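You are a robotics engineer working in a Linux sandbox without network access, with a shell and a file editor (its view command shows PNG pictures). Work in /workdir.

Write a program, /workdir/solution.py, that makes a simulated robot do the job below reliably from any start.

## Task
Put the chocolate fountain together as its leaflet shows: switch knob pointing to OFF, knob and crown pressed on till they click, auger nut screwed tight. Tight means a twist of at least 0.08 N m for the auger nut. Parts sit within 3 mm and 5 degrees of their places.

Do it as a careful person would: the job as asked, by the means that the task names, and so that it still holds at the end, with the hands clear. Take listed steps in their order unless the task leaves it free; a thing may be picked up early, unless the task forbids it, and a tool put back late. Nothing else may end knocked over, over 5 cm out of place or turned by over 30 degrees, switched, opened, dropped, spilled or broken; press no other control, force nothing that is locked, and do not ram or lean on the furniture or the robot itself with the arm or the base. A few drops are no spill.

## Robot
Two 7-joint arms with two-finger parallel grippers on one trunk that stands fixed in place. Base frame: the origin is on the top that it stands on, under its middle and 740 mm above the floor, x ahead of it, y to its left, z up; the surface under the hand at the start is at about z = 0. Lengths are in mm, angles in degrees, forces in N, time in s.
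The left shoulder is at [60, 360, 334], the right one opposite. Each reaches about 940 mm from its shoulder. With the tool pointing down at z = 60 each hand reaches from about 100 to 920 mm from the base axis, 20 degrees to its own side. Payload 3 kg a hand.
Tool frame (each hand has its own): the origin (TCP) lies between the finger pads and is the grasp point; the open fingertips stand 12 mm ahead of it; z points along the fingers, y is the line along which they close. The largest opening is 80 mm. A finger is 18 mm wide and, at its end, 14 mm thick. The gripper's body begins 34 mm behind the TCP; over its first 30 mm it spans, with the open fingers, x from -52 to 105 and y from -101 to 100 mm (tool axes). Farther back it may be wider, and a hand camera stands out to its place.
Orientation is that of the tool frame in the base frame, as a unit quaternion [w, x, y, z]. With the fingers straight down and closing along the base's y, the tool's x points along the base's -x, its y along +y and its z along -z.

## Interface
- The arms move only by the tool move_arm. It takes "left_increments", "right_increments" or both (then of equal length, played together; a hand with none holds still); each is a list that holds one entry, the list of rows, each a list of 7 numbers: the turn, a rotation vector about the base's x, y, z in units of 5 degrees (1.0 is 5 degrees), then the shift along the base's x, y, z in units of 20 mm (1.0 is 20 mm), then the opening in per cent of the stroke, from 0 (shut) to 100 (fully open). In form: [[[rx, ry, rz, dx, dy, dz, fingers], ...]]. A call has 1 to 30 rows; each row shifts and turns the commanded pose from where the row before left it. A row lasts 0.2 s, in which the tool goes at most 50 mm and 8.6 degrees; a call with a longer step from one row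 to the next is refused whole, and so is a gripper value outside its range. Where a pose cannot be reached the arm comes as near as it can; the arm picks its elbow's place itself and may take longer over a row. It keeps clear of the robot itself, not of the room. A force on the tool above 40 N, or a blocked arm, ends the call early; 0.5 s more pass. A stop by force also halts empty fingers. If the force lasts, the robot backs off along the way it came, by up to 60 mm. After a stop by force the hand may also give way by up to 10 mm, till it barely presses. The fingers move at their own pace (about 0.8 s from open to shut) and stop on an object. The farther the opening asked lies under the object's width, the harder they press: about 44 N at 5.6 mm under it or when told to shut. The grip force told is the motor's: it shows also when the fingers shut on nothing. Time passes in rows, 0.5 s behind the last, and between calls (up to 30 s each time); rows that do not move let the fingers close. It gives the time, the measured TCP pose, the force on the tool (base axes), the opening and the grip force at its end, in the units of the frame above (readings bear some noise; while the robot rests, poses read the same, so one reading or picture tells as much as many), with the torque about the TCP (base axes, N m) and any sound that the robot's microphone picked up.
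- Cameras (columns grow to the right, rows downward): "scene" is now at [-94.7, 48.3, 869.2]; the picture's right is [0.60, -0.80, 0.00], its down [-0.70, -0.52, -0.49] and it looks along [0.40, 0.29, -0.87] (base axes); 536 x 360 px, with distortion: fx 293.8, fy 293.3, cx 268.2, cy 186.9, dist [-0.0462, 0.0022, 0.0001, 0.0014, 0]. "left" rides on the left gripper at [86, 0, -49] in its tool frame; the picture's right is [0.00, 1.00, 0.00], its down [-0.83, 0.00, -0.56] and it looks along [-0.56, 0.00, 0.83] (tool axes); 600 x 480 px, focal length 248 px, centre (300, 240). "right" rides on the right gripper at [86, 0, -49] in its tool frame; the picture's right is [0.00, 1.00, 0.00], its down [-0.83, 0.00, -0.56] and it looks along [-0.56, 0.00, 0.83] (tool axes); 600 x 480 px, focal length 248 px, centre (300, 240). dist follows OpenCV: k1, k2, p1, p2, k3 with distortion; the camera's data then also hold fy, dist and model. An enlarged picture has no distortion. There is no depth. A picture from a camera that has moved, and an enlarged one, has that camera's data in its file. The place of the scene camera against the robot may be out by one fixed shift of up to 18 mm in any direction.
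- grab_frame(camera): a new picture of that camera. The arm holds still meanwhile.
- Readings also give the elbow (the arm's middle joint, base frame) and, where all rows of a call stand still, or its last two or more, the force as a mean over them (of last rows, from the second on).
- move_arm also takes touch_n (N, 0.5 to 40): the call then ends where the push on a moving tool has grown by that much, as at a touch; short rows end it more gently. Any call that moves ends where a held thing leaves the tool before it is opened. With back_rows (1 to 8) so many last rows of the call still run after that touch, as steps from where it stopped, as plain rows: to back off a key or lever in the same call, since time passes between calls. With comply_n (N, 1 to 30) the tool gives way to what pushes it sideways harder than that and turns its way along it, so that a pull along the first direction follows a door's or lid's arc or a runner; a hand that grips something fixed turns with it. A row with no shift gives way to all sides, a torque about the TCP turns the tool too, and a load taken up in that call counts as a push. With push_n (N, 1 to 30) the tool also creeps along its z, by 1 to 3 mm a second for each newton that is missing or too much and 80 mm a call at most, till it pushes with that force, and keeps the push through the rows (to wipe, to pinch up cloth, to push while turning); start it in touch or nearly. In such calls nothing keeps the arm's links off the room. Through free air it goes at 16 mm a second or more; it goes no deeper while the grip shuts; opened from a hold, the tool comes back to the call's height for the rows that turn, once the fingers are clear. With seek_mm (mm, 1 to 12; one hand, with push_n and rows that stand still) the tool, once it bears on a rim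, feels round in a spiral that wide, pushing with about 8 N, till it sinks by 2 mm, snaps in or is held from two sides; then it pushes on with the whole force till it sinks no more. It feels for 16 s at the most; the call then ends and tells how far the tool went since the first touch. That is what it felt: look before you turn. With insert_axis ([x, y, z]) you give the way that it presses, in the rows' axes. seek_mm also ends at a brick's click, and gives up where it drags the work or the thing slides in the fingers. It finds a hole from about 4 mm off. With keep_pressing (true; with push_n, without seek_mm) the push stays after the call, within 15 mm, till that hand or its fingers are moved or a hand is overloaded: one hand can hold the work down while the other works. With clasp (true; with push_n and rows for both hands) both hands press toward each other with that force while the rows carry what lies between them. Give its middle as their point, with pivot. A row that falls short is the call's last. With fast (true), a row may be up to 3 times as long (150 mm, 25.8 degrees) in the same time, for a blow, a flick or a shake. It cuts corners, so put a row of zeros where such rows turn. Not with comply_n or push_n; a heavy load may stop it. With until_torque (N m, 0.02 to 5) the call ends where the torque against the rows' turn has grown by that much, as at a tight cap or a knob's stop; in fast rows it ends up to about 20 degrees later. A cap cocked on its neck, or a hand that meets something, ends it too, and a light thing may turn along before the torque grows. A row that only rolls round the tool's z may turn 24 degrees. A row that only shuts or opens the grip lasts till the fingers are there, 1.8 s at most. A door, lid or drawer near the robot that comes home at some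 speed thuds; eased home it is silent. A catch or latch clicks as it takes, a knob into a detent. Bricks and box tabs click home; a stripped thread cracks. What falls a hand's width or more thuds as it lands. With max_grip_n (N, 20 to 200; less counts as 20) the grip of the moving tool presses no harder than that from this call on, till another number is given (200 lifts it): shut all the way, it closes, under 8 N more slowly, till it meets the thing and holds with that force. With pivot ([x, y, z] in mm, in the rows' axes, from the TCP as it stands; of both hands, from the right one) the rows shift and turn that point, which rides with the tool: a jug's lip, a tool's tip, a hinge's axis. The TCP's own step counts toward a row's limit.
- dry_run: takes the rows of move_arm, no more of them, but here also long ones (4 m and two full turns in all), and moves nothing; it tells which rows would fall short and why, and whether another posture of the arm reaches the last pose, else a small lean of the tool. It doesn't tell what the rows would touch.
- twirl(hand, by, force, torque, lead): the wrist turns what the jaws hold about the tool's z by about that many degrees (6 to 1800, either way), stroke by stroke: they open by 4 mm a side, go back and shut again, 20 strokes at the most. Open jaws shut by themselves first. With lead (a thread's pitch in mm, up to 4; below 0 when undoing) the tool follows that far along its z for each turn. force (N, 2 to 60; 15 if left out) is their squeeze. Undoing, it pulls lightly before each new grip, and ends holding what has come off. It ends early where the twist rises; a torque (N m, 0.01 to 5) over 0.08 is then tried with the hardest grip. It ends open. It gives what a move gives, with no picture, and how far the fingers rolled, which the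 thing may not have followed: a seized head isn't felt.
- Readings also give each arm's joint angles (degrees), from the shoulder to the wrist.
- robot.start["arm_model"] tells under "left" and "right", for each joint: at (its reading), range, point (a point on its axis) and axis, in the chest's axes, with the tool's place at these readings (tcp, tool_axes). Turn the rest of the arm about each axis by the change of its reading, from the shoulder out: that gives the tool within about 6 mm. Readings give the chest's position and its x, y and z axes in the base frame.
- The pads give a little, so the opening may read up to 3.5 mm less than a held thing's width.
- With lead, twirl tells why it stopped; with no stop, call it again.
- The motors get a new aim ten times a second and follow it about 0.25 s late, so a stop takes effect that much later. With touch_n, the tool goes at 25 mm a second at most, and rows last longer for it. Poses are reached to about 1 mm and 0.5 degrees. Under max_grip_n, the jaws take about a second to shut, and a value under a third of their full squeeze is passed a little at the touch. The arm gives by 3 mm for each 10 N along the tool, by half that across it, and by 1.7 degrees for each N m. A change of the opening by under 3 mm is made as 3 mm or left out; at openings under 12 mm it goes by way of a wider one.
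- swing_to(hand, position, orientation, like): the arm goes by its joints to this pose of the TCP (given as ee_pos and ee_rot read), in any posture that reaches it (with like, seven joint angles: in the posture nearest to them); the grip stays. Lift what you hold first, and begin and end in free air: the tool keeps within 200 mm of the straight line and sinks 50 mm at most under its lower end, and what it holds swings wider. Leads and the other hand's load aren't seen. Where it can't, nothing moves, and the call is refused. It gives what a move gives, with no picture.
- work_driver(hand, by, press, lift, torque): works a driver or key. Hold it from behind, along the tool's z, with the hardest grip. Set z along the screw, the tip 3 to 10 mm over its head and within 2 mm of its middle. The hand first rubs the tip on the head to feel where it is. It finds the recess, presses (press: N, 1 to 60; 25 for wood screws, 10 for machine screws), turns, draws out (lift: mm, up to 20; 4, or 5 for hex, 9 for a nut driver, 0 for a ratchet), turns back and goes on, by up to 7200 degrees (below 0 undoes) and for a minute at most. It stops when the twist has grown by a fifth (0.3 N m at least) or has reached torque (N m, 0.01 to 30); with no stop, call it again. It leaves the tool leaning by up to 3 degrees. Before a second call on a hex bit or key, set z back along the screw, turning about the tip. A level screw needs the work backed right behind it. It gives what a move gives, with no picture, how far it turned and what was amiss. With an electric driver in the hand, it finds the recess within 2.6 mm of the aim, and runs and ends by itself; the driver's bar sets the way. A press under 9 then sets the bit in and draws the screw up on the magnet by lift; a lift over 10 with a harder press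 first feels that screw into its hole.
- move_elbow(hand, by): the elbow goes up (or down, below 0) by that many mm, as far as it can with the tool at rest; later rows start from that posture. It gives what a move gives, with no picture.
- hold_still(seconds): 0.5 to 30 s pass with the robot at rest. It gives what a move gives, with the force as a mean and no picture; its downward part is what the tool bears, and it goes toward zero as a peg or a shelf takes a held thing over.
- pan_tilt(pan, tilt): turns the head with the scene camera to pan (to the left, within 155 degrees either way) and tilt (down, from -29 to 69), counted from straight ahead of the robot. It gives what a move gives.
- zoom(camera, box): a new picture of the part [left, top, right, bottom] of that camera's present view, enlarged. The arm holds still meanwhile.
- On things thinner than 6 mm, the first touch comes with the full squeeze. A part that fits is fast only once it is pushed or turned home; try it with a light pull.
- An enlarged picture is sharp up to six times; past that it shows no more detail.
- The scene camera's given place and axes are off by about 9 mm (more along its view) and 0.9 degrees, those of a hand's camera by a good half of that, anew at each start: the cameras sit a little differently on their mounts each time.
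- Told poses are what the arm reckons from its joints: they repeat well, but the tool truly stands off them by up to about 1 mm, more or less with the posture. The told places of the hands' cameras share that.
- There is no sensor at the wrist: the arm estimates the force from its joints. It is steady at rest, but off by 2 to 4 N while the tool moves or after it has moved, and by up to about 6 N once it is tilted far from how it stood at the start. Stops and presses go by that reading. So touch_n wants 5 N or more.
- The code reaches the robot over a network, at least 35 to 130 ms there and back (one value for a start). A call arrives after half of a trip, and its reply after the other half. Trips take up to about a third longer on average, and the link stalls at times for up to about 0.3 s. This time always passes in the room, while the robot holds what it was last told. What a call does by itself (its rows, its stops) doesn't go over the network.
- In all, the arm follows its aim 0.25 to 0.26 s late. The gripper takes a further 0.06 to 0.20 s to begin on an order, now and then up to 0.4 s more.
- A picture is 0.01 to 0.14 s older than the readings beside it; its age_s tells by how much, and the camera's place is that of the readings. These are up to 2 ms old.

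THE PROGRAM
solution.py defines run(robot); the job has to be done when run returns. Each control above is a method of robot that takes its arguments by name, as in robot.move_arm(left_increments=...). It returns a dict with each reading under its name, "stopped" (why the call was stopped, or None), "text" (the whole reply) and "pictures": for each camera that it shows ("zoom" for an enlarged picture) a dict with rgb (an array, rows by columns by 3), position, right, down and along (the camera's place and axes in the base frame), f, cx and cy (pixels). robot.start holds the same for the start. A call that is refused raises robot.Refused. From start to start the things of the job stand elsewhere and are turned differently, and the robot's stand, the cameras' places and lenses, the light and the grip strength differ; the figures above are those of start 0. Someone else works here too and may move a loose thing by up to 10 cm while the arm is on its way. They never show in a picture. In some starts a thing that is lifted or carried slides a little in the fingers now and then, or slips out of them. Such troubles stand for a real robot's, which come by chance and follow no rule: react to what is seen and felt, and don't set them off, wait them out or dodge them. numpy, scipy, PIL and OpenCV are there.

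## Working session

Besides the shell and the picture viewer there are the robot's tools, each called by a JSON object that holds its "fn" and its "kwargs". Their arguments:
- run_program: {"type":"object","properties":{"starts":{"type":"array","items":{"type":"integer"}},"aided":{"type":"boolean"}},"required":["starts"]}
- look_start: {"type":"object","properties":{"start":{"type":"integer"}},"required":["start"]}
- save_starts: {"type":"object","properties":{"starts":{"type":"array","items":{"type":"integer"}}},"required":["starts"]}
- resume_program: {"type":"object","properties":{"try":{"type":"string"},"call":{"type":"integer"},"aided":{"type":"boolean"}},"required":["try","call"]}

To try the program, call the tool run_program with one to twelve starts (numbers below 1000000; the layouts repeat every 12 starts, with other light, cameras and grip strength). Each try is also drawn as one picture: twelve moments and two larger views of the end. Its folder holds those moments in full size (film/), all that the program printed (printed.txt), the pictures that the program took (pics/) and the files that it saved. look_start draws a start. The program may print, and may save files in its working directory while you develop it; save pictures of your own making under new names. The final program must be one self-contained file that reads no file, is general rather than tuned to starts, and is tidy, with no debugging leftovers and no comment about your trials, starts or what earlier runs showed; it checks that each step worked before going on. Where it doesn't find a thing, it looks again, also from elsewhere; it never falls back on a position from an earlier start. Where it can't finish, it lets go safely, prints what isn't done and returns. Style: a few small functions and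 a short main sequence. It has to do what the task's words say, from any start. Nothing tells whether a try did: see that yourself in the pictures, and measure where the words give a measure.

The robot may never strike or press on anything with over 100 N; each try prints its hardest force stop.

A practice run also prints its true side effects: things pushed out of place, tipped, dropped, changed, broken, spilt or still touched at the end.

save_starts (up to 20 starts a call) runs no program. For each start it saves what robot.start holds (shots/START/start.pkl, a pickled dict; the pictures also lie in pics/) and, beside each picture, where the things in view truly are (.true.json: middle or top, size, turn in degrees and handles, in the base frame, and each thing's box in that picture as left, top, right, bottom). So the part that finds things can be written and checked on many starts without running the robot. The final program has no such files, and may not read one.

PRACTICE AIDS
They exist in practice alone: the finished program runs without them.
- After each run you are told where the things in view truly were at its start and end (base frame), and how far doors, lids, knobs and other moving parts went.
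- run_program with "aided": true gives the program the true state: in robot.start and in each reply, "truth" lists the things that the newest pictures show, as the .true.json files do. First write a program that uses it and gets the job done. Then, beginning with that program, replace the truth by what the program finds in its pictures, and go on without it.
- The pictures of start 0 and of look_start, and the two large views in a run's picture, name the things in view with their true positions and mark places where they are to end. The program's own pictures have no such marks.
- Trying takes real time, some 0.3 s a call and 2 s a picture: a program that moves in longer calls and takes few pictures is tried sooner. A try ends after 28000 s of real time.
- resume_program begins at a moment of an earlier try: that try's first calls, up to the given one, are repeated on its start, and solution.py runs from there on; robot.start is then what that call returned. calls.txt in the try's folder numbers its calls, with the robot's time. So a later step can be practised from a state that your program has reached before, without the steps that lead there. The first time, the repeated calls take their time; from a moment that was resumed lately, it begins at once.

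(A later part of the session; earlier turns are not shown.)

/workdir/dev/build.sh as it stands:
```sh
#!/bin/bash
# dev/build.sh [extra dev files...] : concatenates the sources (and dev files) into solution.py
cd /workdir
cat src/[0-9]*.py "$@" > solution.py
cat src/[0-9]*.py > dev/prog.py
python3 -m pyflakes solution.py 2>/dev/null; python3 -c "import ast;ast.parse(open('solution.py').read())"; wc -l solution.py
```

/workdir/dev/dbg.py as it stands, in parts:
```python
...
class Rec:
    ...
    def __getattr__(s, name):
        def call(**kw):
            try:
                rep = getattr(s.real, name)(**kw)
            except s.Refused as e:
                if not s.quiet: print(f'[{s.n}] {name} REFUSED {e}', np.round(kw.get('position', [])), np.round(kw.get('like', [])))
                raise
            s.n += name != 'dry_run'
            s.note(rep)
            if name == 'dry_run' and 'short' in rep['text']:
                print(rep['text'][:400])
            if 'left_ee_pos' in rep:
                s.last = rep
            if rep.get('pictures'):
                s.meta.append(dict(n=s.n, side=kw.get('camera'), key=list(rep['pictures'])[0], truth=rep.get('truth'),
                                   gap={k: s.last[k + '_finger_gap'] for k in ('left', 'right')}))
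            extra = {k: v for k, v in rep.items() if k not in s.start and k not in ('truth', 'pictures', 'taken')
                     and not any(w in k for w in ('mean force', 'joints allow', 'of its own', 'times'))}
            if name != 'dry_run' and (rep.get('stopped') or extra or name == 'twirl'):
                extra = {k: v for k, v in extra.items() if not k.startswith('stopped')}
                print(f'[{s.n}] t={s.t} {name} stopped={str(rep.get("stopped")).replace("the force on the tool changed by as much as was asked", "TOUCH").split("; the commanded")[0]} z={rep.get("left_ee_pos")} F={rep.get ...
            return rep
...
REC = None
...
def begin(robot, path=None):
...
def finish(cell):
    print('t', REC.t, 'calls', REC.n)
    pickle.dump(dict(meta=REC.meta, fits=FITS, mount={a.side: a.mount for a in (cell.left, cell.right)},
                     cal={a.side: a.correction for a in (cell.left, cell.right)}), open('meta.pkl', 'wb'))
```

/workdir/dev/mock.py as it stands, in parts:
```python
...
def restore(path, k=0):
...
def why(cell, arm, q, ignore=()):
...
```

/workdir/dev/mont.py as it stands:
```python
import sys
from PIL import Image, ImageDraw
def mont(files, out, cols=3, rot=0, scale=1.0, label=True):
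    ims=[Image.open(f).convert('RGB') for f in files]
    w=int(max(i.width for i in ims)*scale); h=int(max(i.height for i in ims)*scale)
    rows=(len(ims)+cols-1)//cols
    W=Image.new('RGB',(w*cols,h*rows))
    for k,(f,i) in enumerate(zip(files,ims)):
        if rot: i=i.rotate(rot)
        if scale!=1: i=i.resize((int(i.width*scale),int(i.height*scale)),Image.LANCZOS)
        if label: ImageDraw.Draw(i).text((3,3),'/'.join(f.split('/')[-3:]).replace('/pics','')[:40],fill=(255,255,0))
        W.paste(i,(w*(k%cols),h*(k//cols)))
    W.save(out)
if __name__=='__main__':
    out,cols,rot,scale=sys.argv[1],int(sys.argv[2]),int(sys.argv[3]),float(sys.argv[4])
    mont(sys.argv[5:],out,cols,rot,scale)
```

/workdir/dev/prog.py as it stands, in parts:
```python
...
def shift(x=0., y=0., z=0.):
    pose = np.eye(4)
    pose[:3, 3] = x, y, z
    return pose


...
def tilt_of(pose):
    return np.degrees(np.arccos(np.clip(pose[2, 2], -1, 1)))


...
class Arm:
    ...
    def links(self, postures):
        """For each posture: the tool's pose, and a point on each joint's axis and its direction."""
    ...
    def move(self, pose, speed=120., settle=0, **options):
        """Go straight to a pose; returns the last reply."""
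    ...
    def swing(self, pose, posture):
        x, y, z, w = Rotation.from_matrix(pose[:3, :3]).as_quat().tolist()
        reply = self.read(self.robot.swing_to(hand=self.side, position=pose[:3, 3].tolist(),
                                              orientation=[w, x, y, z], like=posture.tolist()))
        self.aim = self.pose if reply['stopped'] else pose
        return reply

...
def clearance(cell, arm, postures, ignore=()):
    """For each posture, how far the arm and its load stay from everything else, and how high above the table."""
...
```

{"fn": "resume_program", "kwargs": {"try": "019_start0", "call": 71}}

```text
start 0: the program ran to its end; ended at 251 s after 37 calls; force stops 1, the hardest at 42 N; side effects: none; picture: runs/020_start0/film.png
truly, at the start (base frame, mm): fountain base middle [334.0, 467.0, 40.0], turned -92.0 degrees; steel basin middle [385.0, 690.0, 22.0], turned -65.0 degrees; auger middle [199.0, 650.0, 79.0], turned -86.0 degrees; tower middle [236.0, 808.0, 65.0], turned -31.0 degrees; large tier middle [400.0, 310.0, 13.0], turned -90.0 degrees; medium tier middle [217.0, 311.0, 13.0], turned -100.0 degrees; small tier middle [310.0, 195.0, 12.0], turned -90.0 degrees; switch knob middle [110.0, 253.0, 9.0], turned -20.0 degrees; crown middle [402.0, 175.0, 9.0], turned -70.0 degrees; auger nut middle [175.0, 554.0, 12.0], turned -99.0 degrees; pump leaflet middle [589.0, 140.0, 133.0], turned -90.0 degrees; thumb nut middle [309.0, -76.0, 123.0], turned -90.0 degrees; thumb nut middle [265.0, 1.0, 123.0], turned -90.0 degrees; clamp ring middle [265.0, -39.0, 116.0], turned -90.0 degrees; pump housing middle [265.0, -67.0, 97.0], turned -90.0 degrees; thumb nut middle [221.0, -76.0, 123.0],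 turned -90.0 degrees
truly, at the end (base frame, mm): fountain base middle [334.0, 467.0, 40.0], turned -92.0 degrees; steel basin middle [385.0, 690.0, 22.0], turned -65.0 degrees; auger middle [199.0, 650.0, 79.0], turned -86.0 degrees; tower middle [236.0, 808.0, 65.0], turned -31.0 degrees; large tier middle [400.0, 310.0, 13.0], turned -90.0 degrees; medium tier middle [217.0, 311.0, 13.0], turned -100.0 degrees; small tier middle [310.0, 195.0, 12.0], turned -90.0 degrees; crown middle [402.0, 175.0, 9.0], turned -70.0 degrees; auger nut middle [175.0, 554.0, 12.0], turned -99.0 degrees; drying stand middle [199.0, 650.0, 12.0], turned -106.0 degrees; thumb nut middle [309.0, -76.0, 123.0], turned -90.0 degrees; fountain leaflet middle [589.0, 570.0, 133.0], turned -90.0 degrees; thumb nut middle [221.0, -76.0, 123.0], turned -90.0 degrees; clamp ring middle [265.0, -39.0, 116.0], turned -90.0 degrees; pump housing middle [265.0, -67.0, 97.0], turned -90.0 degrees; lock cap middle [265.0, -50.0, 94.0], turned -90.0 degrees
he hardest at 42 N'}
(0, 0, 20) [ True] [  -3.    7.  -43.  160. -154.  -16. -103.] gap 24.0 35.0 minz 86.0 ok [ -12.    6.  -32.  159. -160.  -16.  -96.] 5.4s
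[95] t=195.1 swing_to stopped=None z=[238.9, 482.2, 105.8] F=[-0.3, 0.3, 0.5] {'stops so far': '1, the hardest at 42 N'}
[96] t=200.5 swing_to stopped=None z=[298.9, 482.8, 266.0] F=[-1.3, 1.8, 1.8] {'stops so far': '1, the hardest at 42 N'}
(0, 0, 40) [ True] [  29.    4.  -72.  159. -161.  -19.  -94.] gap 33.0 41.0 minz 106.0 ok [  29.    4.  -73.  160. -160.  -19.  -94.] 5.8s
[97] t=206.0 swing_to stopped=None z=[239.3, 482.1, 145.7] F=[0.2, 0.3, -1.7] {'stops so far': '1, the hardest at 42 N'}
[98] t=211.8 swing_to stopped=None z=[299.9, 481.9, 265.4] F=[-1.4, 1.1, -1.9] {'stops so far': '1, the hardest at 42 N'}
(0, 0, 80) [ True] [ -93.  -10.   49.  160. -159.  -28.  -96.] gap 28.0 28.0 minz 146.0 ok [ -90.   -9.   46.  159. -161.  -28.  -94.] 5.5s
[99] t=217.4 swing_to stopped=None z=[269.1, 502.1, 106.1] F=[0.0, -0.6, -1.4] {'stops so far': '1, the hardest at 42 N'}
[100] t=222.9 swing_to stopped=None z=[299.3, 482.3, 266.2] F=[-0.2, 1.9, -0.7] {'stops so far': '1, the hardest at 42 N'}
(30, 20, 40) [ True] [   7.    9.  -50.  153. -156.  -22.  -98.] gap 37.0 41.0 minz 106.0 ok [   3.    8.  -46.  153. -158.  -22.  -95.] 5.6s
[101] t=228.3 swing_to stopped=None z=[268.9, 501.9, 146.1] F=[0.8, -0.8, -2.7] {'stops so far': '1, the hardest at 42 N'}
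(30, 20, 80) [ True] [  57.    7.  -99.  153. -161.  -29.  -92.] gap 43.0 50.0 minz 137.0 REFUSED
[102] t=230.2 swing_to stopped=None z=[299.2, 522.0, 145.9] F=[-1.9, -0.2, 0.0] {'stops so far': '1, the hardest at 42 N'}
left hand would fall short: row 2 (row 2: the arm would meet the robot's body; short by 8.0 mm and 0.0 degrees; another posture of the arm reaches the last pose)
[103] t=235.8 swing_to stopped=None z=[298.9, 482.7, 266.1] F=[-1.3, 0.5, 0.8] {'stops so far': '1, the hardest at 42 N'}
(60, 40, 80) [False] [  22.    8.  -64.  146. -161.  -30.  -90.] gap 50.0 76.0 minz 145.0 ok [  22.    9.  -63.  146. -161.  -31.  -90.] 1.9s rows False
[104] t=243.4 swing_to stopped=None z=[298.8, 522.4, 206.3] F=[-1.5, 0.4, -0.5] {'stops so far': '1, the hardest at 42 N'}
[105] t=251.0 swing_to stopped=None z=[299.2, 482.1, 265.4] F=[-0.9, -0.2, 0.5] {'stops so far': '1, the hardest at 42 N'}
(60, 40, 140) [False] [ 100.   10. -142.  151. -161.  -30.  -91.] gap 48.0 76.0 minz 143.0 ok [  22.  -74.  -68.  168.  -65.   77. -202.] 7.6s
t 251.0 calls 105
```

```bash
cd /workdir && grep -v "stopped=None" runs/020_start0/printed.txt | cut -c1-260; grep -n "stopped" runs/020_start0/printed.txt | head -3 | cut -c1-250; sed -n 1,200p runs/020_start0/calls.txt | tail -40 | tr '\n' ';'
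```

```text
home [-64.6 -62.4  39.  169.6  38.6  70.4  88.7]
[75] t=110.3 swing_to stopped=stopped (left hand): the force on the tool passed its limit at 42 N (the readings are from after the stop) z=[328.0, 498.9, 67.1] F=[-2.2, 4.8, 0.6] {'stops so far': '1, the hardest at 42 N'}
(0, 0, 0) [ True] [-69.  11.  43. 160. 150. -12. -30.] gap 18.0 18.0 minz 66.0 ok [-83.   4.  55. 166.  80.  21.  -4.] 3.1s
(0, 0, 20) [ True] [-84.   8.  54. 159. 161. -16. -45.] gap 35.0 35.0 minz 86.0 ok [-85.   9.  55. 159. 161. -16. -45.] 4.3s
(0, 0, 40) [ True] [-113.    8.   84.  159.  161.  -19.  -44.] gap 35.0 35.0 minz 101.0 ok [-115.   10.   86.  160.  157.  -20.  -39.] 4.3s
(0, 0, 80) [ True] [-149.   14.  121.  160.  158.  -28.  -40.] gap 34.0 34.0 minz 103.0 ok [-144.   16.  118.  160.  153.  -29.  -34.] 4.5s
(30, 20, 40) [ True] [-89.  10.  59. 153. 161. -22. -46.] gap 41.0 41.0 minz 106.0 ok [-90.  11.  60. 153. 160. -22. -45.] 4.0s
(30, 20, 80) [ True] [-128.   11.   98.  153.  161.  -29.  -45.] gap 51.0 51.0 minz 128.0 ok [-127.   12.   99.  153.  159.  -29.  -42.] 4.1s
(60, 40, 80) [False] [-104.   12.   74.  146.  161.  -30.  -46.] gap 68.0 76.0 minz 142.0 ok [-104.   12.   75.  146.  160.  -30.  -45.] 4.2s rows True
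(60, 40, 140) [False] [-158.   13.  130.  151.  161.  -30.  -45.] gap 51.0 78.0 minz 124.0 ok [-96. -82.  69. 167.  70.  87.  62.] 1.7s
(0, 0, 0) [ True] [ -18.   10.  -32.  161. -142.  -12. -119.] gap 9.0 18.0 minz 66.0 ok [ -18.   10.  -32.  162. -141.  -12. -121.] 5.7s
(0, 0, 20) [ True] [  -3.    7.  -43.  160. -154.  -16. -103.] gap 24.0 35.0 minz 86.0 ok [ -12.    6.  -32.  159. -160.  -16.  -96.] 5.4s
(0, 0, 40) [ True] [  29.    4.  -72.  159. -161.  -19.  -94.] gap 33.0 41.0 minz 106.0 ok [  29.    4.  -73.  160. -160.  -19.  -94.] 5.8s
(0, 0, 80) [ True] [ -93.  -10.   49.  160. -159.  -28.  -96.] gap 28.0 28.0 minz 146.0 ok [ -90.   -9.   46.  159. -161.  -28.  -94.] 5.5s
(30, 20, 40) [ True] [   7.    9.  -50.  153. -156.  -22.  -98.] gap 37.0 41.0 minz 106.0 ok [   3.    8.  -46.  153. -158.  -22.  -95.] 5.6s
(30, 20, 80) [ True] [  57.    7.  -99.  153. -161.  -29.  -92.] gap 43.0 50.0 minz 137.0 REFUSED
left hand would fall short: row 2 (row 2: the arm would meet the robot's body; short by 8.0 mm and 0.0 degrees; another posture of the arm reaches the last pose)
(60, 40, 80) [False] [  22.    8.  -64.  146. -161.  -30.  -90.] gap 50.0 76.0 minz 145.0 ok [  22.    9.  -63.  146. -161.  -31.  -90.] 1.9s rows False
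(60, 40, 140) [False] [ 100.   10. -142.  151. -161.  -30.  -91.] gap 48.0 76.0 minz 143.0 ok [  22.  -74.  -68.  168.  -65.   77. -202.] 7.6s
t 251.0 calls 105
2:[75] t=110.3 swing_to stopped=stopped (left hand): the force on the tool passed its limit at 42 N (the readings are from after the stop) z=[328.0, 498.9, 67.1] F=[-2.2, 4.8, 0.6] {'stops so far': '1, the hardest at 42 N'}
3:[76] t=113.2 swing_to stopped=None z=[298.8, 482.2, 266.2] F=[0.2, 1.1, -0.3] {'stops so far': '1, the hardest at 42 N'}
5:[77] t=117.5 swing_to stopped=None z=[238.8, 481.8, 86.4] F=[-1.6, 0.9, -1.7] {'stops so far': '1, the hardest at 42 N'}
68 98.5 s move_arm;69 98.5 s dry_run;70 98.6 s zoom;71 99.7 s move_arm;72 102.0 s move_arm;73 106.2 s swing_to;74 107.2 s move_arm;75 110.3 s swing_to;76 113.2 s swing_to;77 117.5 s swing_to;78 121.7 s swing_to;79 126.0 s swing_to;80 129.9 s swing_to;81 134.4 s swing_to;82 138.8 s swing_to;83 142.8 s swing_to;84 147.5 s swing_to;85 151.6 s swing_to;86 155.6 s swing_to;87 159.8 s swing_to;88 159.8 s dry_run;89 163.8 s swing_to;90 165.5 s swing_to;91 167.2 s swing_to;92 172.9 s swing_to;93 178.5 s swing_to;94 183.9 s swing_to;95 189.3 s swing_to;96 195.1 s swing_to;97 200.5 s swing_to;98 206.0 s swing_to;99 211.8 s swing_to;100 217.4 s swing_to;101 222.9 s swing_to;102 228.3 s swing_to;103 230.2 s swing_to;104 230.3 s dry_run;105 235.8 s swing_to;106 243.4 s swing_to;107 251.0 s swing_to;
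```

View /workdir/runs/020_start0/film.png

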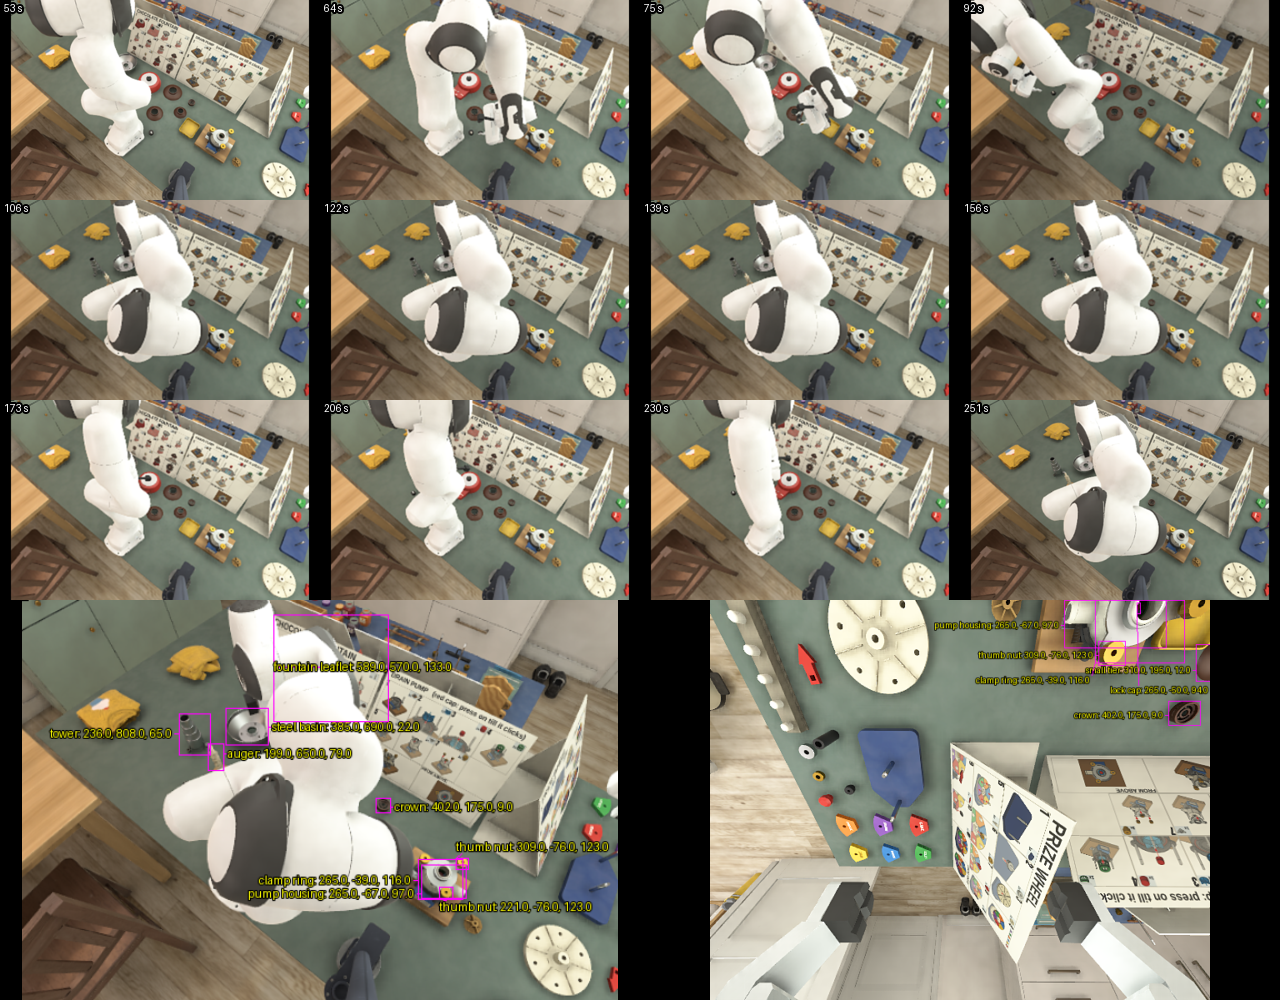

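```bash
cd /workdir
cat > dev/t15.py <<'E'
from mock import *
from prog import *
r,c=restore('/workdir/runs/019_start0/ck_knob_held.pkl')
arm=c.left
for a,b in (([-64.6,-62.4,39,169.6,38.6,70.4,88.7],[-69,11,43,160,150,-12,-30]),(arm.joints,[-19,6,-40,158,-127,-11,-130]),([-64.6,-62.4,39,169.6,38.6,70.4,88.7],[-84,8,54,159,161,-16,-45])):
    ps=np.linspace(a,b,11); T,pts,ax=arm.links(ps)
    for q,t,p in zip(ps,T,pts): print(q.round(),t[:3,3].round(),'tilt',round(180-tilt_of(t)),'r',norm(t[:2,3]-[60,360]).round(),'wrist',norm(p[5]-p[0]).round(),why(c,arm,q))
    print()
print(arm.links(np.array([[-83,4,55,166,80,21,-4.]]))[0].round(2))
E
cd dev; python3 t15.py
```

```text
Traceback (most recent call last):
  File "/workdir/dev/t15.py", line 7, in <module>
    for q,t,p in zip(ps,T,pts): print(q.round(),t[:3,3].round(),'tilt',round(180-tilt_of(t)),'r',norm(t[:2,3]-[60,360]).round(),'wrist',norm(p[5]-p[0]).round(),why(c,arm,q))
                                                                                                                                                                ~~~^^^^^^^^^
  File "/workdir/dev/mock.py", line 51, in why
    return dict(all=round(P.clearance(cell, arm, q[None], ignore)[0][0]), other=mn(lower[0], oth), other_up=mn(upper[0, 8:], oth), own=mn(lower[0, 4:], upper[0, :8]))
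                                                                                                            ~~^^^^^^^^^^^^^^^^^^^
  File "/workdir/dev/mock.py", line 50, in mn
    i, j = np.unravel_index(d.argmin(), d.shape); return round(d.min()), int(i), int(j)
                            ~~~~~~~~^^
ValueError: attempt to get argmin of an empty sequence
```

```bash
cd /workdir/dev; sed -i 's/other_up=mn(upper\[0, 8:\], oth), own=mn(lower\[0, 4:\], upper\[0, :8\]))/own=mn(lower[0, 4:], upper[0, :4]))/; s/other=mn(lower\[0\], oth), //' mock.py; python3 t15.py
```

```text
[-65. -62.  39. 170.  39.  70.  89.] [300. 482. 266.] tilt 2 r 269.0 wrist 238.0 {'all': 67, 'own': (67, 11, 2)}
[-65. -55.  39. 169.  50.  62.  77.] [340. 487. 260.] tilt 13 r 307.0 wrist 243.0 {'all': 76, 'own': (76, 1, 2)}
[-65. -48.  40. 168.  61.  54.  65.] [371. 499. 255.] tilt 22 r 341.0 wrist 249.0 {'all': 70, 'own': (70, 1, 2)}
[-66. -40.  40. 167.  72.  46.  53.] [392. 516. 246.] tilt 30 r 367.0 wrist 254.0 {'all': 66, 'own': (66, 1, 2)}
[-66. -33.  41. 166.  83.  37.  41.] [400. 537. 232.] tilt 35 r 383.0 wrist 259.0 {'all': 64, 'own': (64, 1, 2)}
[-67. -26.  41. 165.  94.  29.  29.] [395. 557. 209.] tilt 37 r 389.0 wrist 265.0 {'all': 65, 'own': (65, 1, 2)}
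[-67. -18.  41. 164. 105.  21.  17.] [378. 570. 179.] tilt 35 r 381.0 wrist 270.0 {'all': 68, 'own': (68, 1, 2)}
[-68. -11.  42. 163. 117.  13.   6.] [350. 572. 145.] tilt 31 r 359.0 wrist 276.0 {'all': 74, 'own': (74, 1, 2)}
[-68.  -4.  42. 162. 128.   4.  -6.] [315. 558. 112.] tilt 24 r 323.0 wrist 281.0 {'all': 47, 'own': (83, 1, 2)}
[-69.   4.  43. 161. 139.  -4. -18.] [276. 528.  84.] tilt 13 r 273.0 wrist 287.0 {'all': 26, 'own': (90, 19, 2)}
[-69.  11.  43. 160. 150. -12. -30.] [239. 483.  67.] tilt 2 r 217.0 wrist 292.0 {'all': 19, 'own': (78, 19, 2)}

[-83.   9.  -0. 165.  -1.   6. -53.] [ 97. 697.  53.] tilt 0 r 339.0 wrist 262.0 {'all': 31, 'own': (150, 0, 1)}
[-77.   9.  -4. 165. -14.   4. -61.] [127. 706.  60.] tilt 3 r 353.0 wrist 266.0 {'all': 25, 'own': (141, 0, 1)}
[-71.   8.  -8. 164. -26.   3. -68.] [159. 708.  67.] tilt 6 r 362.0 wrist 270.0 {'all': 4, 'own': (133, 0, 1)}
[-64.   8. -12. 163. -39.   1. -76.] [191. 704.  73.] tilt 9 r 368.0 wrist 274.0 {'all': -11, 'own': (126, 0, 1)}
[-58.   8. -16. 162. -51.  -1. -84.] [221. 693.  79.] tilt 11 r 370.0 wrist 279.0 {'all': -10, 'own': (121, 0, 1)}
[-51.   7. -20. 162. -64.  -3. -91.] [248. 675.  83.] tilt 13 r 367.0 wrist 283.0 {'all': -16, 'own': (117, 0, 1)}
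[-45.   7. -24. 161. -77.  -4. -99.] [268. 653.  87.] tilt 14 r 360.0 wrist 287.0 {'all': -7, 'own': (112, 0, 3)}
[ -38.    7.  -28.  160.  -89.   -6. -107.] [282. 629.  90.] tilt 14 r 349.0 wrist 291.0 {'all': -1, 'own': (105, 0, 3)}
[ -32.    7.  -32.  159. -102.   -8. -115.] [289. 603.  91.] tilt 14 r 334.0 wrist 295.0 {'all': 21, 'own': (102, 0, 3)}
[ -25.    6.  -36.  159. -114.   -9. -122.] [288. 579.  93.] tilt 13 r 316.0 wrist 299.0 {'all': 48, 'own': (103, 0, 3)}
[ -19.    6.  -40.  158. -127.  -11. -130.] [280. 560.  94.] tilt 12 r 297.0 wrist 303.0 {'all': 48, 'own': (107, 0, 3)}

[-65. -62.  39. 170.  39.  70.  89.] [300. 482. 266.] tilt 2 r 269.0 wrist 238.0 {'all': 67, 'own': (67, 11, 2)}
[-67. -55.  40. 169.  51.  62.  75.] [341. 492. 260.] tilt 13 r 310.0 wrist 244.0 {'all': 74, 'own': (74, 1, 2)}
[-68. -48.  42. 167.  63.  53.  62.] [371. 510. 255.] tilt 23 r 346.0 wrist 250.0 {'all': 67, 'own': (67, 1, 2)}
[-70. -41.  44. 166.  75.  44.  49.] [389. 535. 248.] tilt 30 r 373.0 wrist 256.0 {'all': 62, 'own': (62, 1, 2)}
[-72. -34.  45. 165.  88.  36.  35.] [393. 561. 234.] tilt 35 r 389.0 wrist 262.0 {'all': 59, 'own': (59, 1, 2)}
[-74. -27.  46. 164. 100.  27.  22.] [383. 585. 213.] tilt 38 r 393.0 wrist 268.0 {'all': 60, 'own': (60, 1, 2)}
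[-76. -20.  48. 163. 112.  19.   8.] [360. 599. 185.] tilt 36 r 384.0 wrist 274.0 {'all': 65, 'own': (65, 1, 2)}
[-78. -13.  50. 162. 124.  10.  -5.] [329. 597. 153.] tilt 32 r 359.0 wrist 280.0 {'all': 74, 'own': (74, 1, 2)}
[-80.  -6.  51. 161. 137.   1. -18.] [294. 577. 122.] tilt 24 r 319.0 wrist 286.0 {'all': 62, 'own': (85, 19, 2)}
[-82.   1.  52. 160. 149.  -7. -32.] [261. 538.  98.] tilt 13 r 269.0 wrist 292.0 {'all': 50, 'own': (68, 19, 2)}
[-84.   8.  54. 159. 161. -16. -45.] [237. 485.  88.] tilt 2 r 216.0 wrist 297.0 {'all': 35, 'own': (59, 19, 2)}

[[[  0.1  -0.9   0.3 328.9]
  [ -0.9  -0.2  -0.3 495. ]
  [  0.3  -0.2  -0.9  67.2]
  [  0.    0.    0.    1. ]]]
```

```bash
cd /workdir && cat > dev/x5.py <<'E'


def run(robot):
    cell = begin(robot, '/workdir/runs/019_start0/ck_knob_held.pkl')
    arm = cell.left
    REC.quiet = True

    def go(q, tag):
        q = np.array(q, float)
        ps = np.linspace(arm.joints, q, 20)
        T = arm.links(ps)[0]
        tilt = np.degrees(np.arccos(-T[:, 2, 2]))
        t0, d = REC.t, np.abs(q - arm.joints)
        try:
            arm.swing(T[-1], q)
            res = f'{REC.t - t0:.1f}s err {np.abs(arm.joints - q).max():.0f}'
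        except REC.Refused:
            res = 'REFUSED'
        print(tag, 'd', d.round().astype(int), f'tilt {tilt[0]:.0f} {tilt.max():.0f} {tilt[-1]:.0f} z {T[0, 2, 3]:.0f} {T[:, 2, 3].min():.0f} {T[-1, 2, 3]:.0f} gap {clearance(cell, arm, ps)[0].min():.0f}', res, 'fg', arm.gap)
        return res != 'REFUSED'
    try:
        arm.move(shift(z=200) @ arm.aim)
        off = np.array([-75, 0, 0, 0, 0, 0, 0])
        A, B = off + [-64.6, -62.4, 39, 168.6, 38.6, 70.4, 88.7], off + [-84, 8, 54, 159, 161, -16, -45]
        N = off + [-25, -20, 0, 160, 0, 40, 0]
        go(N, 'N'); go(A, 'A')
        go(B, 'AB'); go(A, 'BA')
        for n in (2, 4):
            for q in np.linspace(A, B, n + 1)[1:]:
                go(q, f'1/{n}')
            for q in np.linspace(B, A, n + 1)[1:]:
                go(q, f'back 1/{n}')
        go(N, 'N')
        for k in (10, 20, 30, 45, 60):
            go(N + [0, 0, 0, 0, 0, k, 0], f'q6+{k}') and go(N, 'N')
        for k in (45, 90, 150):
            go(N + [0, 0, 0, 0, 0, 0, -k], f'q7-{k}') and go(N, 'N')
        for k in (45, 90):
            go(N + [0, 0, 0, 0, k, 0, 0], f'q5+{k}') and go(N, 'N')
    except Exception:
        traceback.print_exc()
    finish(cell)
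E
sed -i "s/'of its own', 'times'/'of its own', 'times', 'stops so far'/" dev/dbg.py; dev/build.sh dev/dbg.py dev/x5.py
```

```text
1045 solution.py
```

{"fn": "resume_program", "kwargs": {"try": "019_start0", "call": 71}}

```text
start 0: the program ran to its end; ended at 184 s after 38 calls; force stops 0; side effects: none; picture: runs/021_start0/film.png
truly, at the start (base frame, mm): fountain base middle [334.0, 467.0, 40.0], turned -92.0 degrees; steel basin middle [385.0, 690.0, 22.0], turned -65.0 degrees; auger middle [199.0, 650.0, 79.0], turned -86.0 degrees; tower middle [236.0, 808.0, 65.0], turned -31.0 degrees; large tier middle [400.0, 310.0, 13.0], turned -90.0 degrees; medium tier middle [217.0, 311.0, 13.0], turned -100.0 degrees; small tier middle [310.0, 195.0, 12.0], turned -90.0 degrees; switch knob middle [110.0, 253.0, 9.0], turned -20.0 degrees; crown middle [402.0, 175.0, 9.0], turned -70.0 degrees; auger nut middle [175.0, 554.0, 12.0], turned -99.0 degrees; pump leaflet middle [589.0, 140.0, 133.0], turned -90.0 degrees; thumb nut middle [309.0, -76.0, 123.0], turned -90.0 degrees; thumb nut middle [265.0, 1.0, 123.0], turned -90.0 degrees; clamp ring middle [265.0, -39.0, 116.0], turned -90.0 degrees; pump housing middle [265.0, -67.0, 97.0], turned -90.0 degrees; thumb nut middle [221.0, -76.0, 123.0], turned -90.0 degrees
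truly, at the end (base frame, mm): fountain base middle [334.0, 467.0, 40.0], turned -92.0 degrees; steel basin middle [385.0, 690.0, 22.0], turned -65.0 degrees; auger middle [199.0, 650.0, 79.0], turned -86.0 degrees; tower middle [236.0, 808.0, 65.0], turned -31.0 degrees; large tier middle [400.0, 310.0, 13.0], turned -90.0 degrees; medium tier middle [217.0, 311.0, 13.0], turned -100.0 degrees; small tier middle [310.0, 195.0, 12.0], turned -90.0 degrees; switch knob middle [95.0, 698.0, 9.0], turned 153.0 degrees; crown middle [402.0, 175.0, 9.0], turned -70.0 degrees; auger nut middle [175.0, 554.0, 12.0], turned -99.0 degrees; drying stand middle [199.0, 650.0, 12.0], turned -106.0 degrees; thumb nut middle [309.0, -76.0, 123.0], turned -90.0 degrees; thumb nut middle [221.0, -76.0, 123.0], turned -90.0 degrees; clamp ring middle [265.0, -39.0, 116.0], turned -90.0 degrees; pump housing middle [265.0, -67.0, 97.0], turned -90.0 degrees; lock cap middle [265.0, -50.0, 94.0], turned -90.0 degrees
rr 5 fg 0.0
back 1/2 d [ 4 38  2  5 60 46 67] tilt 38 38 3 z 216 216 273 gap 68 2.5s err 1 fg 0.0
1/4 d [ 6 17  5  3 32 21 34] tilt 3 27 27 z 274 257 257 gap 68 1.5s err 4 fg 0.0
1/4 d [ 9 15  8  2 34 18 35] tilt 27 38 38 z 257 216 216 gap 63 1.6s err 5 fg 0.0
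1/4 d [ 9 16  8  2 31 19 33] tilt 38 38 28 z 217 138 138 gap 69 1.6s err 2 fg 0.0
1/4 d [ 6 17  6  2 29 22 31] tilt 29 29 2 z 138 88 88 gap 35 1.5s err 3 fg 0.0
back 1/4 d [ 7 18  7  2 28 22 30] tilt 2 28 28 z 88 88 138 gap 35 1.5s err 3 fg 0.0
back 1/4 d [ 2 18  1  3 32 22 35] tilt 28 38 38 z 138 138 216 gap 63 1.6s err 5 fg 0.0
back 1/4 d [ 0 20  1  3 30 25 34] tilt 38 38 27 z 216 216 257 gap 66 1.7s err 4 fg 0.0
back 1/4 d [ 1 20  0  2 28 24 32] tilt 27 27 3 z 257 257 273 gap 71 1.5s err 1 fg 0.0
N d [38 42 38  9 38 30 89] tilt 3 3 0 z 272 211 211 gap 72 2.9s err 1 fg 0.0
q6+10 d [ 1  0  1  0  0 10  0] tilt 0 10 10 z 211 199 199 gap 146 1.0s err 2 fg 0.0
N d [ 1  0  2  0  1 10  0] tilt 10 10 0 z 198 198 211 gap 146 1.0s err 1 fg 0.0
q6+20 d [ 1  0  1  0  0 20  0] tilt 0 20 20 z 211 193 193 gap 130 1.3s err 0 fg 0.0
N d [ 0  0  0  0  0 20  0] tilt 20 20 0 z 193 193 211 gap 130 1.2s err 1 fg 0.0
q6+30 d [ 1  0  1  0  0 30  0] tilt 0 30 30 z 210 193 195 gap 119 1.5s err 1 fg 0.0
N d [ 1  0  1  0  0 30  1] tilt 30 30 0 z 195 193 211 gap 119 1.6s err 0 fg 0.0
q6+45 d [ 0  0  0  0  0 45  0] tilt 0 45 45 z 210 193 209 gap 89 1.9s err 2 fg 0.0
N d [ 2  0  2  0  0 45  0] tilt 45 45 0 z 209 193 211 gap 88 1.8s err 1 fg 0.0
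q6+60 d [ 1  0  1  0  0 60  0] tilt 0 60 60 z 210 193 238 gap 62 2.2s err 4 fg 0.0
N d [ 4  0  4  0  0 60  1] tilt 60 60 0 z 238 193 211 gap 61 2.2s err 0 fg 0.0
q7-45 d [ 0  0  0  0  0  0 45] tilt 0 0 0 z 210 210 211 gap 156 1.8s err 3 fg 0.0
N d [ 3  0  3  0  1  0 44] tilt 0 0 0 z 211 211 211 gap 157 1.7s err 3 fg 0.0
q7-90 d [ 3  0  3  0  2  0 89] tilt 0 0 0 z 211 211 211 gap 157 2.9s err 4 fg 0.0
N d [ 4  0  4  0  2  0 88] tilt 0 0 0 z 211 211 211 gap 156 2.9s err 3 fg 0.0
q7-150 d [  3   0   3   0   2   0 149] tilt 0 0 0 z 211 211 211 gap 157 4.2s err 4 fg 0.0
N d [  4   0   4   0   2   0 148] tilt 0 0 0 z 211 211 211 gap 157 4.3s err 1 fg 0.0
q5+45 d [ 1  0  1  0 45  0  0] tilt 0 28 28 z 210 210 223 gap 147 1.7s err 3 fg 0.0
N d [ 3  0  3  0 44  1  1] tilt 29 29 0 z 223 211 211 gap 143 1.8s err 1 fg 0.0
q5+90 d [ 1  0  1  0 89  0  1] tilt 0 54 54 z 211 211 253 gap 130 2.9s err 4 fg 0.0
N d [ 4  0  4  0 89  1  0] tilt 54 54 0 z 253 211 211 gap 131 2.9s err 2 fg 0.0
t 184.0 calls 109
```

```bash
cd /workdir && head -12 runs/021_start0/printed.txt | cut -c1-300; tail -n +70 runs/021_start0/calls.txt | head -8;  sed -n 66,82p runs/019_start0/calls.txt; python3 dev/mont.py v/m.png 2 180 1 $(ls runs/019_start0/pics/*zoom.png | tail -2)
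```

```text
N d [18 12  1  2  1  9 53] tilt 0 0 0 z 254 211 211 gap 135 2.0s err 0 fg 0.0
A d [39 42 39  9 38 30 89] tilt 0 4 3 z 210 210 273 gap 71 3.0s err 1 fg 0.0
AB d [ 21  70  16  10 124  86 135] tilt 3 38 2 z 273 88 88 gap 35 4.8s err 2 fg 0.0
BA d [ 20  70  16  10 121  86 132] tilt 2 37 3 z 88 88 273 gap 35 4.5s err 1 fg 0.0
1/2 d [11 35  9  5 62 42 68] tilt 3 38 38 z 273 216 216 gap 62 2.4s err 4 fg 0.0
1/2 d [14 33 12  5 61 41 66] tilt 38 38 2 z 216 88 88 gap 35 2.3s err 2 fg 0.0
back 1/2 d [11 35  9  4 60 43 65] tilt 2 38 38 z 88 88 216 gap 34 2.3s err 5 fg 0.0
back 1/2 d [ 4 38  2  5 60 46 67] tilt 38 38 3 z 216 216 273 gap 68 2.5s err 1 fg 0.0
1/4 d [ 6 17  5  3 32 21 34] tilt 3 27 27 z 274 257 257 gap 68 1.5s err 4 fg 0.0
1/4 d [ 9 15  8  2 34 18 35] tilt 27 38 38 z 257 216 216 gap 63 1.6s err 5 fg 0.0
1/4 d [ 9 16  8  2 31 19 33] tilt 38 38 28 z 217 138 138 gap 69 1.6s err 2 fg 0.0
1/4 d [ 6 17  6  2 29 22 31] tilt 29 29 2 z 138 88 88 gap 35 1.5s err 3 fg 0.0
70 98.5 s zoom
71 99.7 s move_arm
72 102.0 s move_arm
73 104.0 s swing_to
74 107.0 s swing_to
75 111.8 s swing_to
76 116.3 s swing_to
77 118.7 s swing_to
66 96.1 s zoom
67 97.4 s swing_to
68 98.4 s move_arm
69 98.5 s dry_run
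70 98.5 s zoom
71 99.6 s move_arm
72 101.8 s move_arm
73 103.0 s move_arm
74 104.5 s move_arm
75 105.5 s move_arm
76 105.6 s zoom
77 108.7 s swing_to
78 111.7 s swing_to
79 116.9 s swing_to
80 118.8 s swing_to
81 119.9 s swing_to
```

View /workdir/v/m.png

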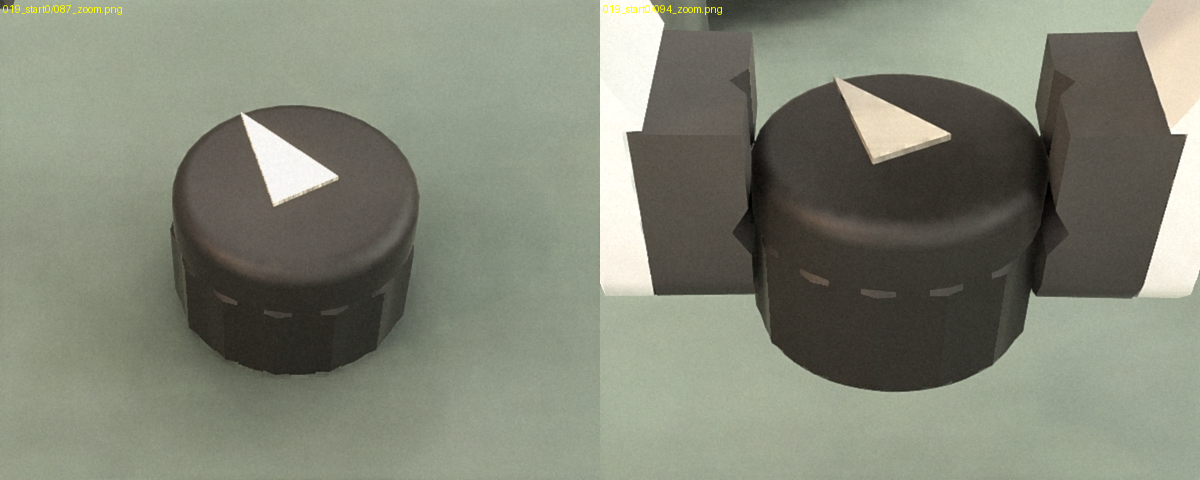

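```bash
cd /workdir && sed -i "s/            s.n += name != 'dry_run'/            s.n += 1/" dev/dbg.py && dev/build.sh dev/dbg.py dev/x5.py
```

```text
1045 solution.py
```

{"fn": "resume_program", "kwargs": {"try": "019_start0", "call": 76}}

```text
start 0: the program ran to its end; ended at 176 s after 38 calls; force stops 0; side effects: cf knob is still touched; picture: runs/022_start0/film.png
truly, at the start (base frame, mm): fountain base middle [334.0, 467.0, 40.0], turned -92.0 degrees; steel basin middle [385.0, 690.0, 22.0], turned -65.0 degrees; auger middle [199.0, 650.0, 79.0], turned -86.0 degrees; tower middle [236.0, 808.0, 65.0], turned -31.0 degrees; large tier middle [400.0, 310.0, 13.0], turned -90.0 degrees; medium tier middle [217.0, 311.0, 13.0], turned -100.0 degrees; small tier middle [310.0, 195.0, 12.0], turned -90.0 degrees; switch knob middle [110.0, 253.0, 9.0], turned -20.0 degrees; crown middle [402.0, 175.0, 9.0], turned -70.0 degrees; auger nut middle [175.0, 554.0, 12.0], turned -99.0 degrees; pump leaflet middle [589.0, 140.0, 133.0], turned -90.0 degrees; thumb nut middle [309.0, -76.0, 123.0], turned -90.0 degrees; thumb nut middle [265.0, 1.0, 123.0], turned -90.0 degrees; clamp ring middle [265.0, -39.0, 116.0], turned -90.0 degrees; pump housing middle [265.0, -67.0, 97.0], turned -90.0 degrees; thumb nut middle [221.0, -76.0, 123.0], turned -90.0 degrees
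truly, at the end (base frame, mm): fountain base middle [334.0, 467.0, 40.0], turned -92.0 degrees; steel basin middle [385.0, 690.0, 22.0], turned -65.0 degrees; auger middle [199.0, 650.0, 79.0], turned -86.0 degrees; tower middle [236.0, 808.0, 65.0], turned -31.0 degrees; large tier middle [400.0, 310.0, 13.0], turned -90.0 degrees; medium tier middle [217.0, 311.0, 13.0], turned -100.0 degrees; small tier middle [310.0, 195.0, 12.0], turned -90.0 degrees; switch knob middle [-4.0, 720.0, 203.0], turned -137.0 degrees; crown middle [402.0, 175.0, 9.0], turned -70.0 degrees; auger nut middle [175.0, 554.0, 12.0], turned -99.0 degrees; drying stand middle [199.0, 650.0, 12.0], turned -106.0 degrees; thumb nut middle [309.0, -76.0, 123.0], turned -90.0 degrees; thumb nut middle [221.0, -76.0, 123.0], turned -90.0 degrees; clamp ring middle [265.0, -39.0, 116.0], turned -90.0 degrees; pump housing middle [265.0, -67.0, 97.0], turned -90.0 degrees; lock cap middle [265.0, -50.0, 94.0], turned -90.0 degrees
[ 5 37  3  5 60 46 67] tilt 38 38 3 z 216 216 273 gap 67 2.4s err 2 fg 27.0
1/4 d [ 6 17  5  3 32 20 34] tilt 3 27 27 z 273 257 257 gap 68 1.6s err 4 fg 27.0
1/4 d [ 9 15  8  3 33 18 35] tilt 27 38 38 z 257 216 216 gap 63 1.7s err 5 fg 27.0
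1/4 d [ 9 16  8  2 31 19 33] tilt 38 38 28 z 216 138 138 gap 68 1.6s err 1 fg 27.0
1/4 d [ 6 17  5  2 30 21 32] tilt 28 28 2 z 138 88 88 gap 35 REFUSED fg 27.0
back 1/4 d [1 0 1 0 1 1 1] tilt 28 28 28 z 138 138 138 gap 80 0.9s err 1 fg 27.0
back 1/4 d [ 4 18  3  3 32 22 35] tilt 29 38 38 z 138 138 216 gap 63 1.6s err 5 fg 27.0
back 1/4 d [ 0 20  1  3 30 25 34] tilt 38 38 27 z 216 216 257 gap 66 1.6s err 4 fg 27.0
back 1/4 d [ 1 20  0  2 28 25 32] tilt 27 27 3 z 257 257 273 gap 71 1.6s err 1 fg 27.0
N d [38 42 38  9 37 29 90] tilt 3 3 0 z 273 211 211 gap 73 2.9s err 1 fg 27.0
q6+10 d [ 1  0  1  0  0 10  0] tilt 0 10 10 z 210 199 199 gap 146 1.0s err 2 fg 27.0
N d [ 2  0  2  0  1 10  1] tilt 10 10 0 z 199 199 211 gap 146 1.0s err 1 fg 27.0
q6+20 d [ 1  0  1  0  0 20  0] tilt 0 20 20 z 212 193 193 gap 130 1.2s err 0 fg 27.0
N d [ 0  0  0  0  0 20  0] tilt 20 20 0 z 193 193 211 gap 130 1.3s err 1 fg 27.0
q6+30 d [ 1  0  1  0  0 30  0] tilt 0 30 30 z 210 193 195 gap 119 1.6s err 1 fg 27.0
N d [ 1  0  1  0  0 30  0] tilt 30 30 0 z 195 193 211 gap 118 1.5s err 0 fg 27.0
q6+45 d [ 0  0  0  0  0 45  0] tilt 0 45 45 z 211 193 209 gap 89 1.8s err 2 fg 27.0
N d [ 2  0  2  0  0 45  0] tilt 45 45 0 z 209 193 211 gap 89 1.8s err 0 fg 27.0
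q6+60 d [ 0  0  0  0  0 60  0] tilt 0 60 60 z 210 193 238 gap 62 2.2s err 3 fg 27.0
N d [ 3  0  3  0  0 60  1] tilt 60 60 0 z 238 193 211 gap 61 2.2s err 0 fg 27.0
q7-45 d [ 0  0  0  0  0  0 45] tilt 0 0 0 z 211 211 211 gap 157 1.8s err 3 fg 27.0
N d [ 3  0  3  0  2  0 44] tilt 0 0 0 z 211 211 211 gap 157 1.8s err 1 fg 27.0
q7-90 d [ 1  0  1  0  1  0 89] tilt 0 0 0 z 210 210 211 gap 156 2.8s err 5 fg 27.0
N d [ 4  0  5  0  2  0 88] tilt 0 0 0 z 211 211 211 gap 157 2.9s err 2 fg 27.0
q7-150 d [  2   0   2   0   1   0 149] tilt 0 0 0 z 211 211 211 gap 157 4.2s err 5 fg 27.0
N d [  5   0   5   0   3   0 148] tilt 0 0 0 z 211 211 211 gap 157 4.3s err 2 fg 27.0
q5+45 d [ 2  0  2  0 44  0  1] tilt 0 28 28 z 210 210 223 gap 147 1.8s err 3 fg 27.0
N d [ 3  0  3  0 44  1  1] tilt 28 28 0 z 223 211 211 gap 143 1.8s err 2 fg 27.0
q5+90 d [ 2  0  2  0 89  0  1] tilt 0 54 54 z 211 211 253 gap 130 2.9s err 4 fg 27.0
N d [ 4  0  4  0 89  1  0] tilt 54 54 0 z 253 211 211 gap 130 2.9s err 2 fg 27.0
t 175.7 calls 106
```

```bash
cd /workdir && head -9 runs/022_start0/printed.txt | cut -c1-200; cd dev; cat > t15.py <<'E'
from mock import *
from prog import *
r,c=restore('/workdir/runs/019_start0/ck_knob_held.pkl')
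arm=c.left
for tag,q in (('ref',[-84,8,54,159,161,-16,-45]),('ok',[-79,-10,50,161.4,130,5.6,-11.6]),('ref',[-15,10,-35,162,-139,-12,-122]),('ref?',[-19,6,-40,158,-127,-11,-130]),('ref?',[-24,-4,8,171,97,-8,-30]),('ref?',[-24,-8,-4,171,97,-9,-44]),('ref',[-72,12,47,161,145,-12,-24]),('ref',[-101,23,82,171,100,-22,27]),('ok',[55,7,1,161,4,67,1]),('ok',[-84,9,0,165,-1,6,-53]),('ok A',[-64.6,-62.4,39,168.6,38.6,70.4,88.7])):
    q=np.array(q,float); T,p,ax=arm.links(q[None]); t=T[0]; p=p[0]
    print(tag,q,t[:3,3].round(),'r',norm(t[:2,3]-[60,360]).round(),'tilt',round(180-tilt_of(t)),'tcp-shoulder',norm(t[:3,3]-p[0]).round(),'tcp-wrist',norm(t[:3,3]-p[5]).round(), why(c,arm,q))
E
python3 t15.py
```

```text
N d [18 11  1  2  1 10 53] tilt 0 0 0 z 254 211 211 gap 135 2.0s err 0 fg 27.0
A d [39 43 39  9 39 30 89] tilt 0 3 3 z 211 211 273 gap 71 2.9s err 1 fg 27.0
AB d [ 21  70  16  10 124  85 135] tilt 3 38 2 z 273 88 88 gap 35 REFUSED fg 27.0
BA d [1 1 1 0 1 1 1] tilt 3 3 3 z 273 273 273 gap 71 0.8s err 1 fg 27.0
1/2 d [11 34  8  5 62 42 68] tilt 3 38 38 z 273 216 216 gap 62 2.4s err 5 fg 27.0
1/2 d [14 33 12  5 62 40 66] tilt 38 38 2 z 216 88 88 gap 35 REFUSED fg 27.0
back 1/2 d [5 2 4 0 1 3 0] tilt 38 38 38 z 216 216 216 gap 63 0.8s err 5 fg 27.0
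back 1/2 d [ 5 37  3  5 60 46 67] tilt 38 38 3 z 216 216 273 gap 67 2.4s err 2 fg 27.0
1/4 d [ 6 17  5  3 32 20 34] tilt 3 27 27 z 273 257 257 gap 68 1.6s err 4 fg 27.0
ref [-84.   8.  54. 159. 161. -16. -45.] [237. 485.  88.] r 216.0 tilt 2 tcp-shoulder 328.0 tcp-wrist 225.0 {'all': 35, 'own': (59, 19, 2)}
ok [-79.  -10.   50.  161.4 130.    5.6 -11.6] [314. 593. 140.] r 344.0 tilt 29 tcp-shoulder 395.0 tcp-wrist 225.0 {'all': 69, 'own': (80, 1, 2)}
ref [ -15.   10.  -35.  162. -139.  -12. -122.] [240. 481.  65.] r 217.0 tilt 2 tcp-shoulder 345.0 tcp-wrist 225.0 {'all': 17, 'own': (87, 21, 1)}
ref? [ -19.    6.  -40.  158. -127.  -11. -130.] [280. 560.  94.] r 297.0 tilt 12 tcp-shoulder 382.0 tcp-wrist 225.0 {'all': 48, 'own': (107, 0, 3)}
ref? [-24.  -4.   8. 171.  97.  -8. -30.] [274. 543. 109.] r 282.0 tilt 15 tcp-shoulder 361.0 tcp-wrist 225.0 {'all': 53, 'own': (63, 1, 1)}
ref? [-24.  -8.  -4. 171.  97.  -9. -44.] [244. 590. 127.] r 295.0 tilt 18 tcp-shoulder 360.0 tcp-wrist 225.0 {'all': 47, 'own': (67, 1, 1)}
ref [-72.  12.  47. 161. 145. -12. -24.] [235. 481.  64.] r 213.0 tilt 2 tcp-shoulder 344.0 tcp-wrist 225.0 {'all': 19, 'own': (75, 19, 2)}
ref [-101.   23.   82.  171.  100.  -22.   27.] [237. 485.  66.] r 217.0 tilt 2 tcp-shoulder 344.0 tcp-wrist 225.0 {'all': 4, 'own': (4, 1, 2)}
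ok [ 55.   7.   1. 161.   4.  67.   1.] [141. 219.  88.] r 163.0 tilt 55 tcp-shoulder 295.0 tcp-wrist 225.0 {'all': 11, 'own': (91, 15, 1)}
ok [-84.   9.   0. 165.  -1.   6. -53.] [ 97. 699.  53.] r 341.0 tilt 0 tcp-shoulder 442.0 tcp-wrist 225.0 {'all': 31, 'own': (151, 0, 1)}
ok A [-64.6 -62.4  39.  168.6  38.6  70.4  88.7] [306. 482. 273.] r 274.0 tilt 3 tcp-shoulder 281.0 tcp-wrist 225.0 {'all': 71, 'own': (71, 11, 2)}
```

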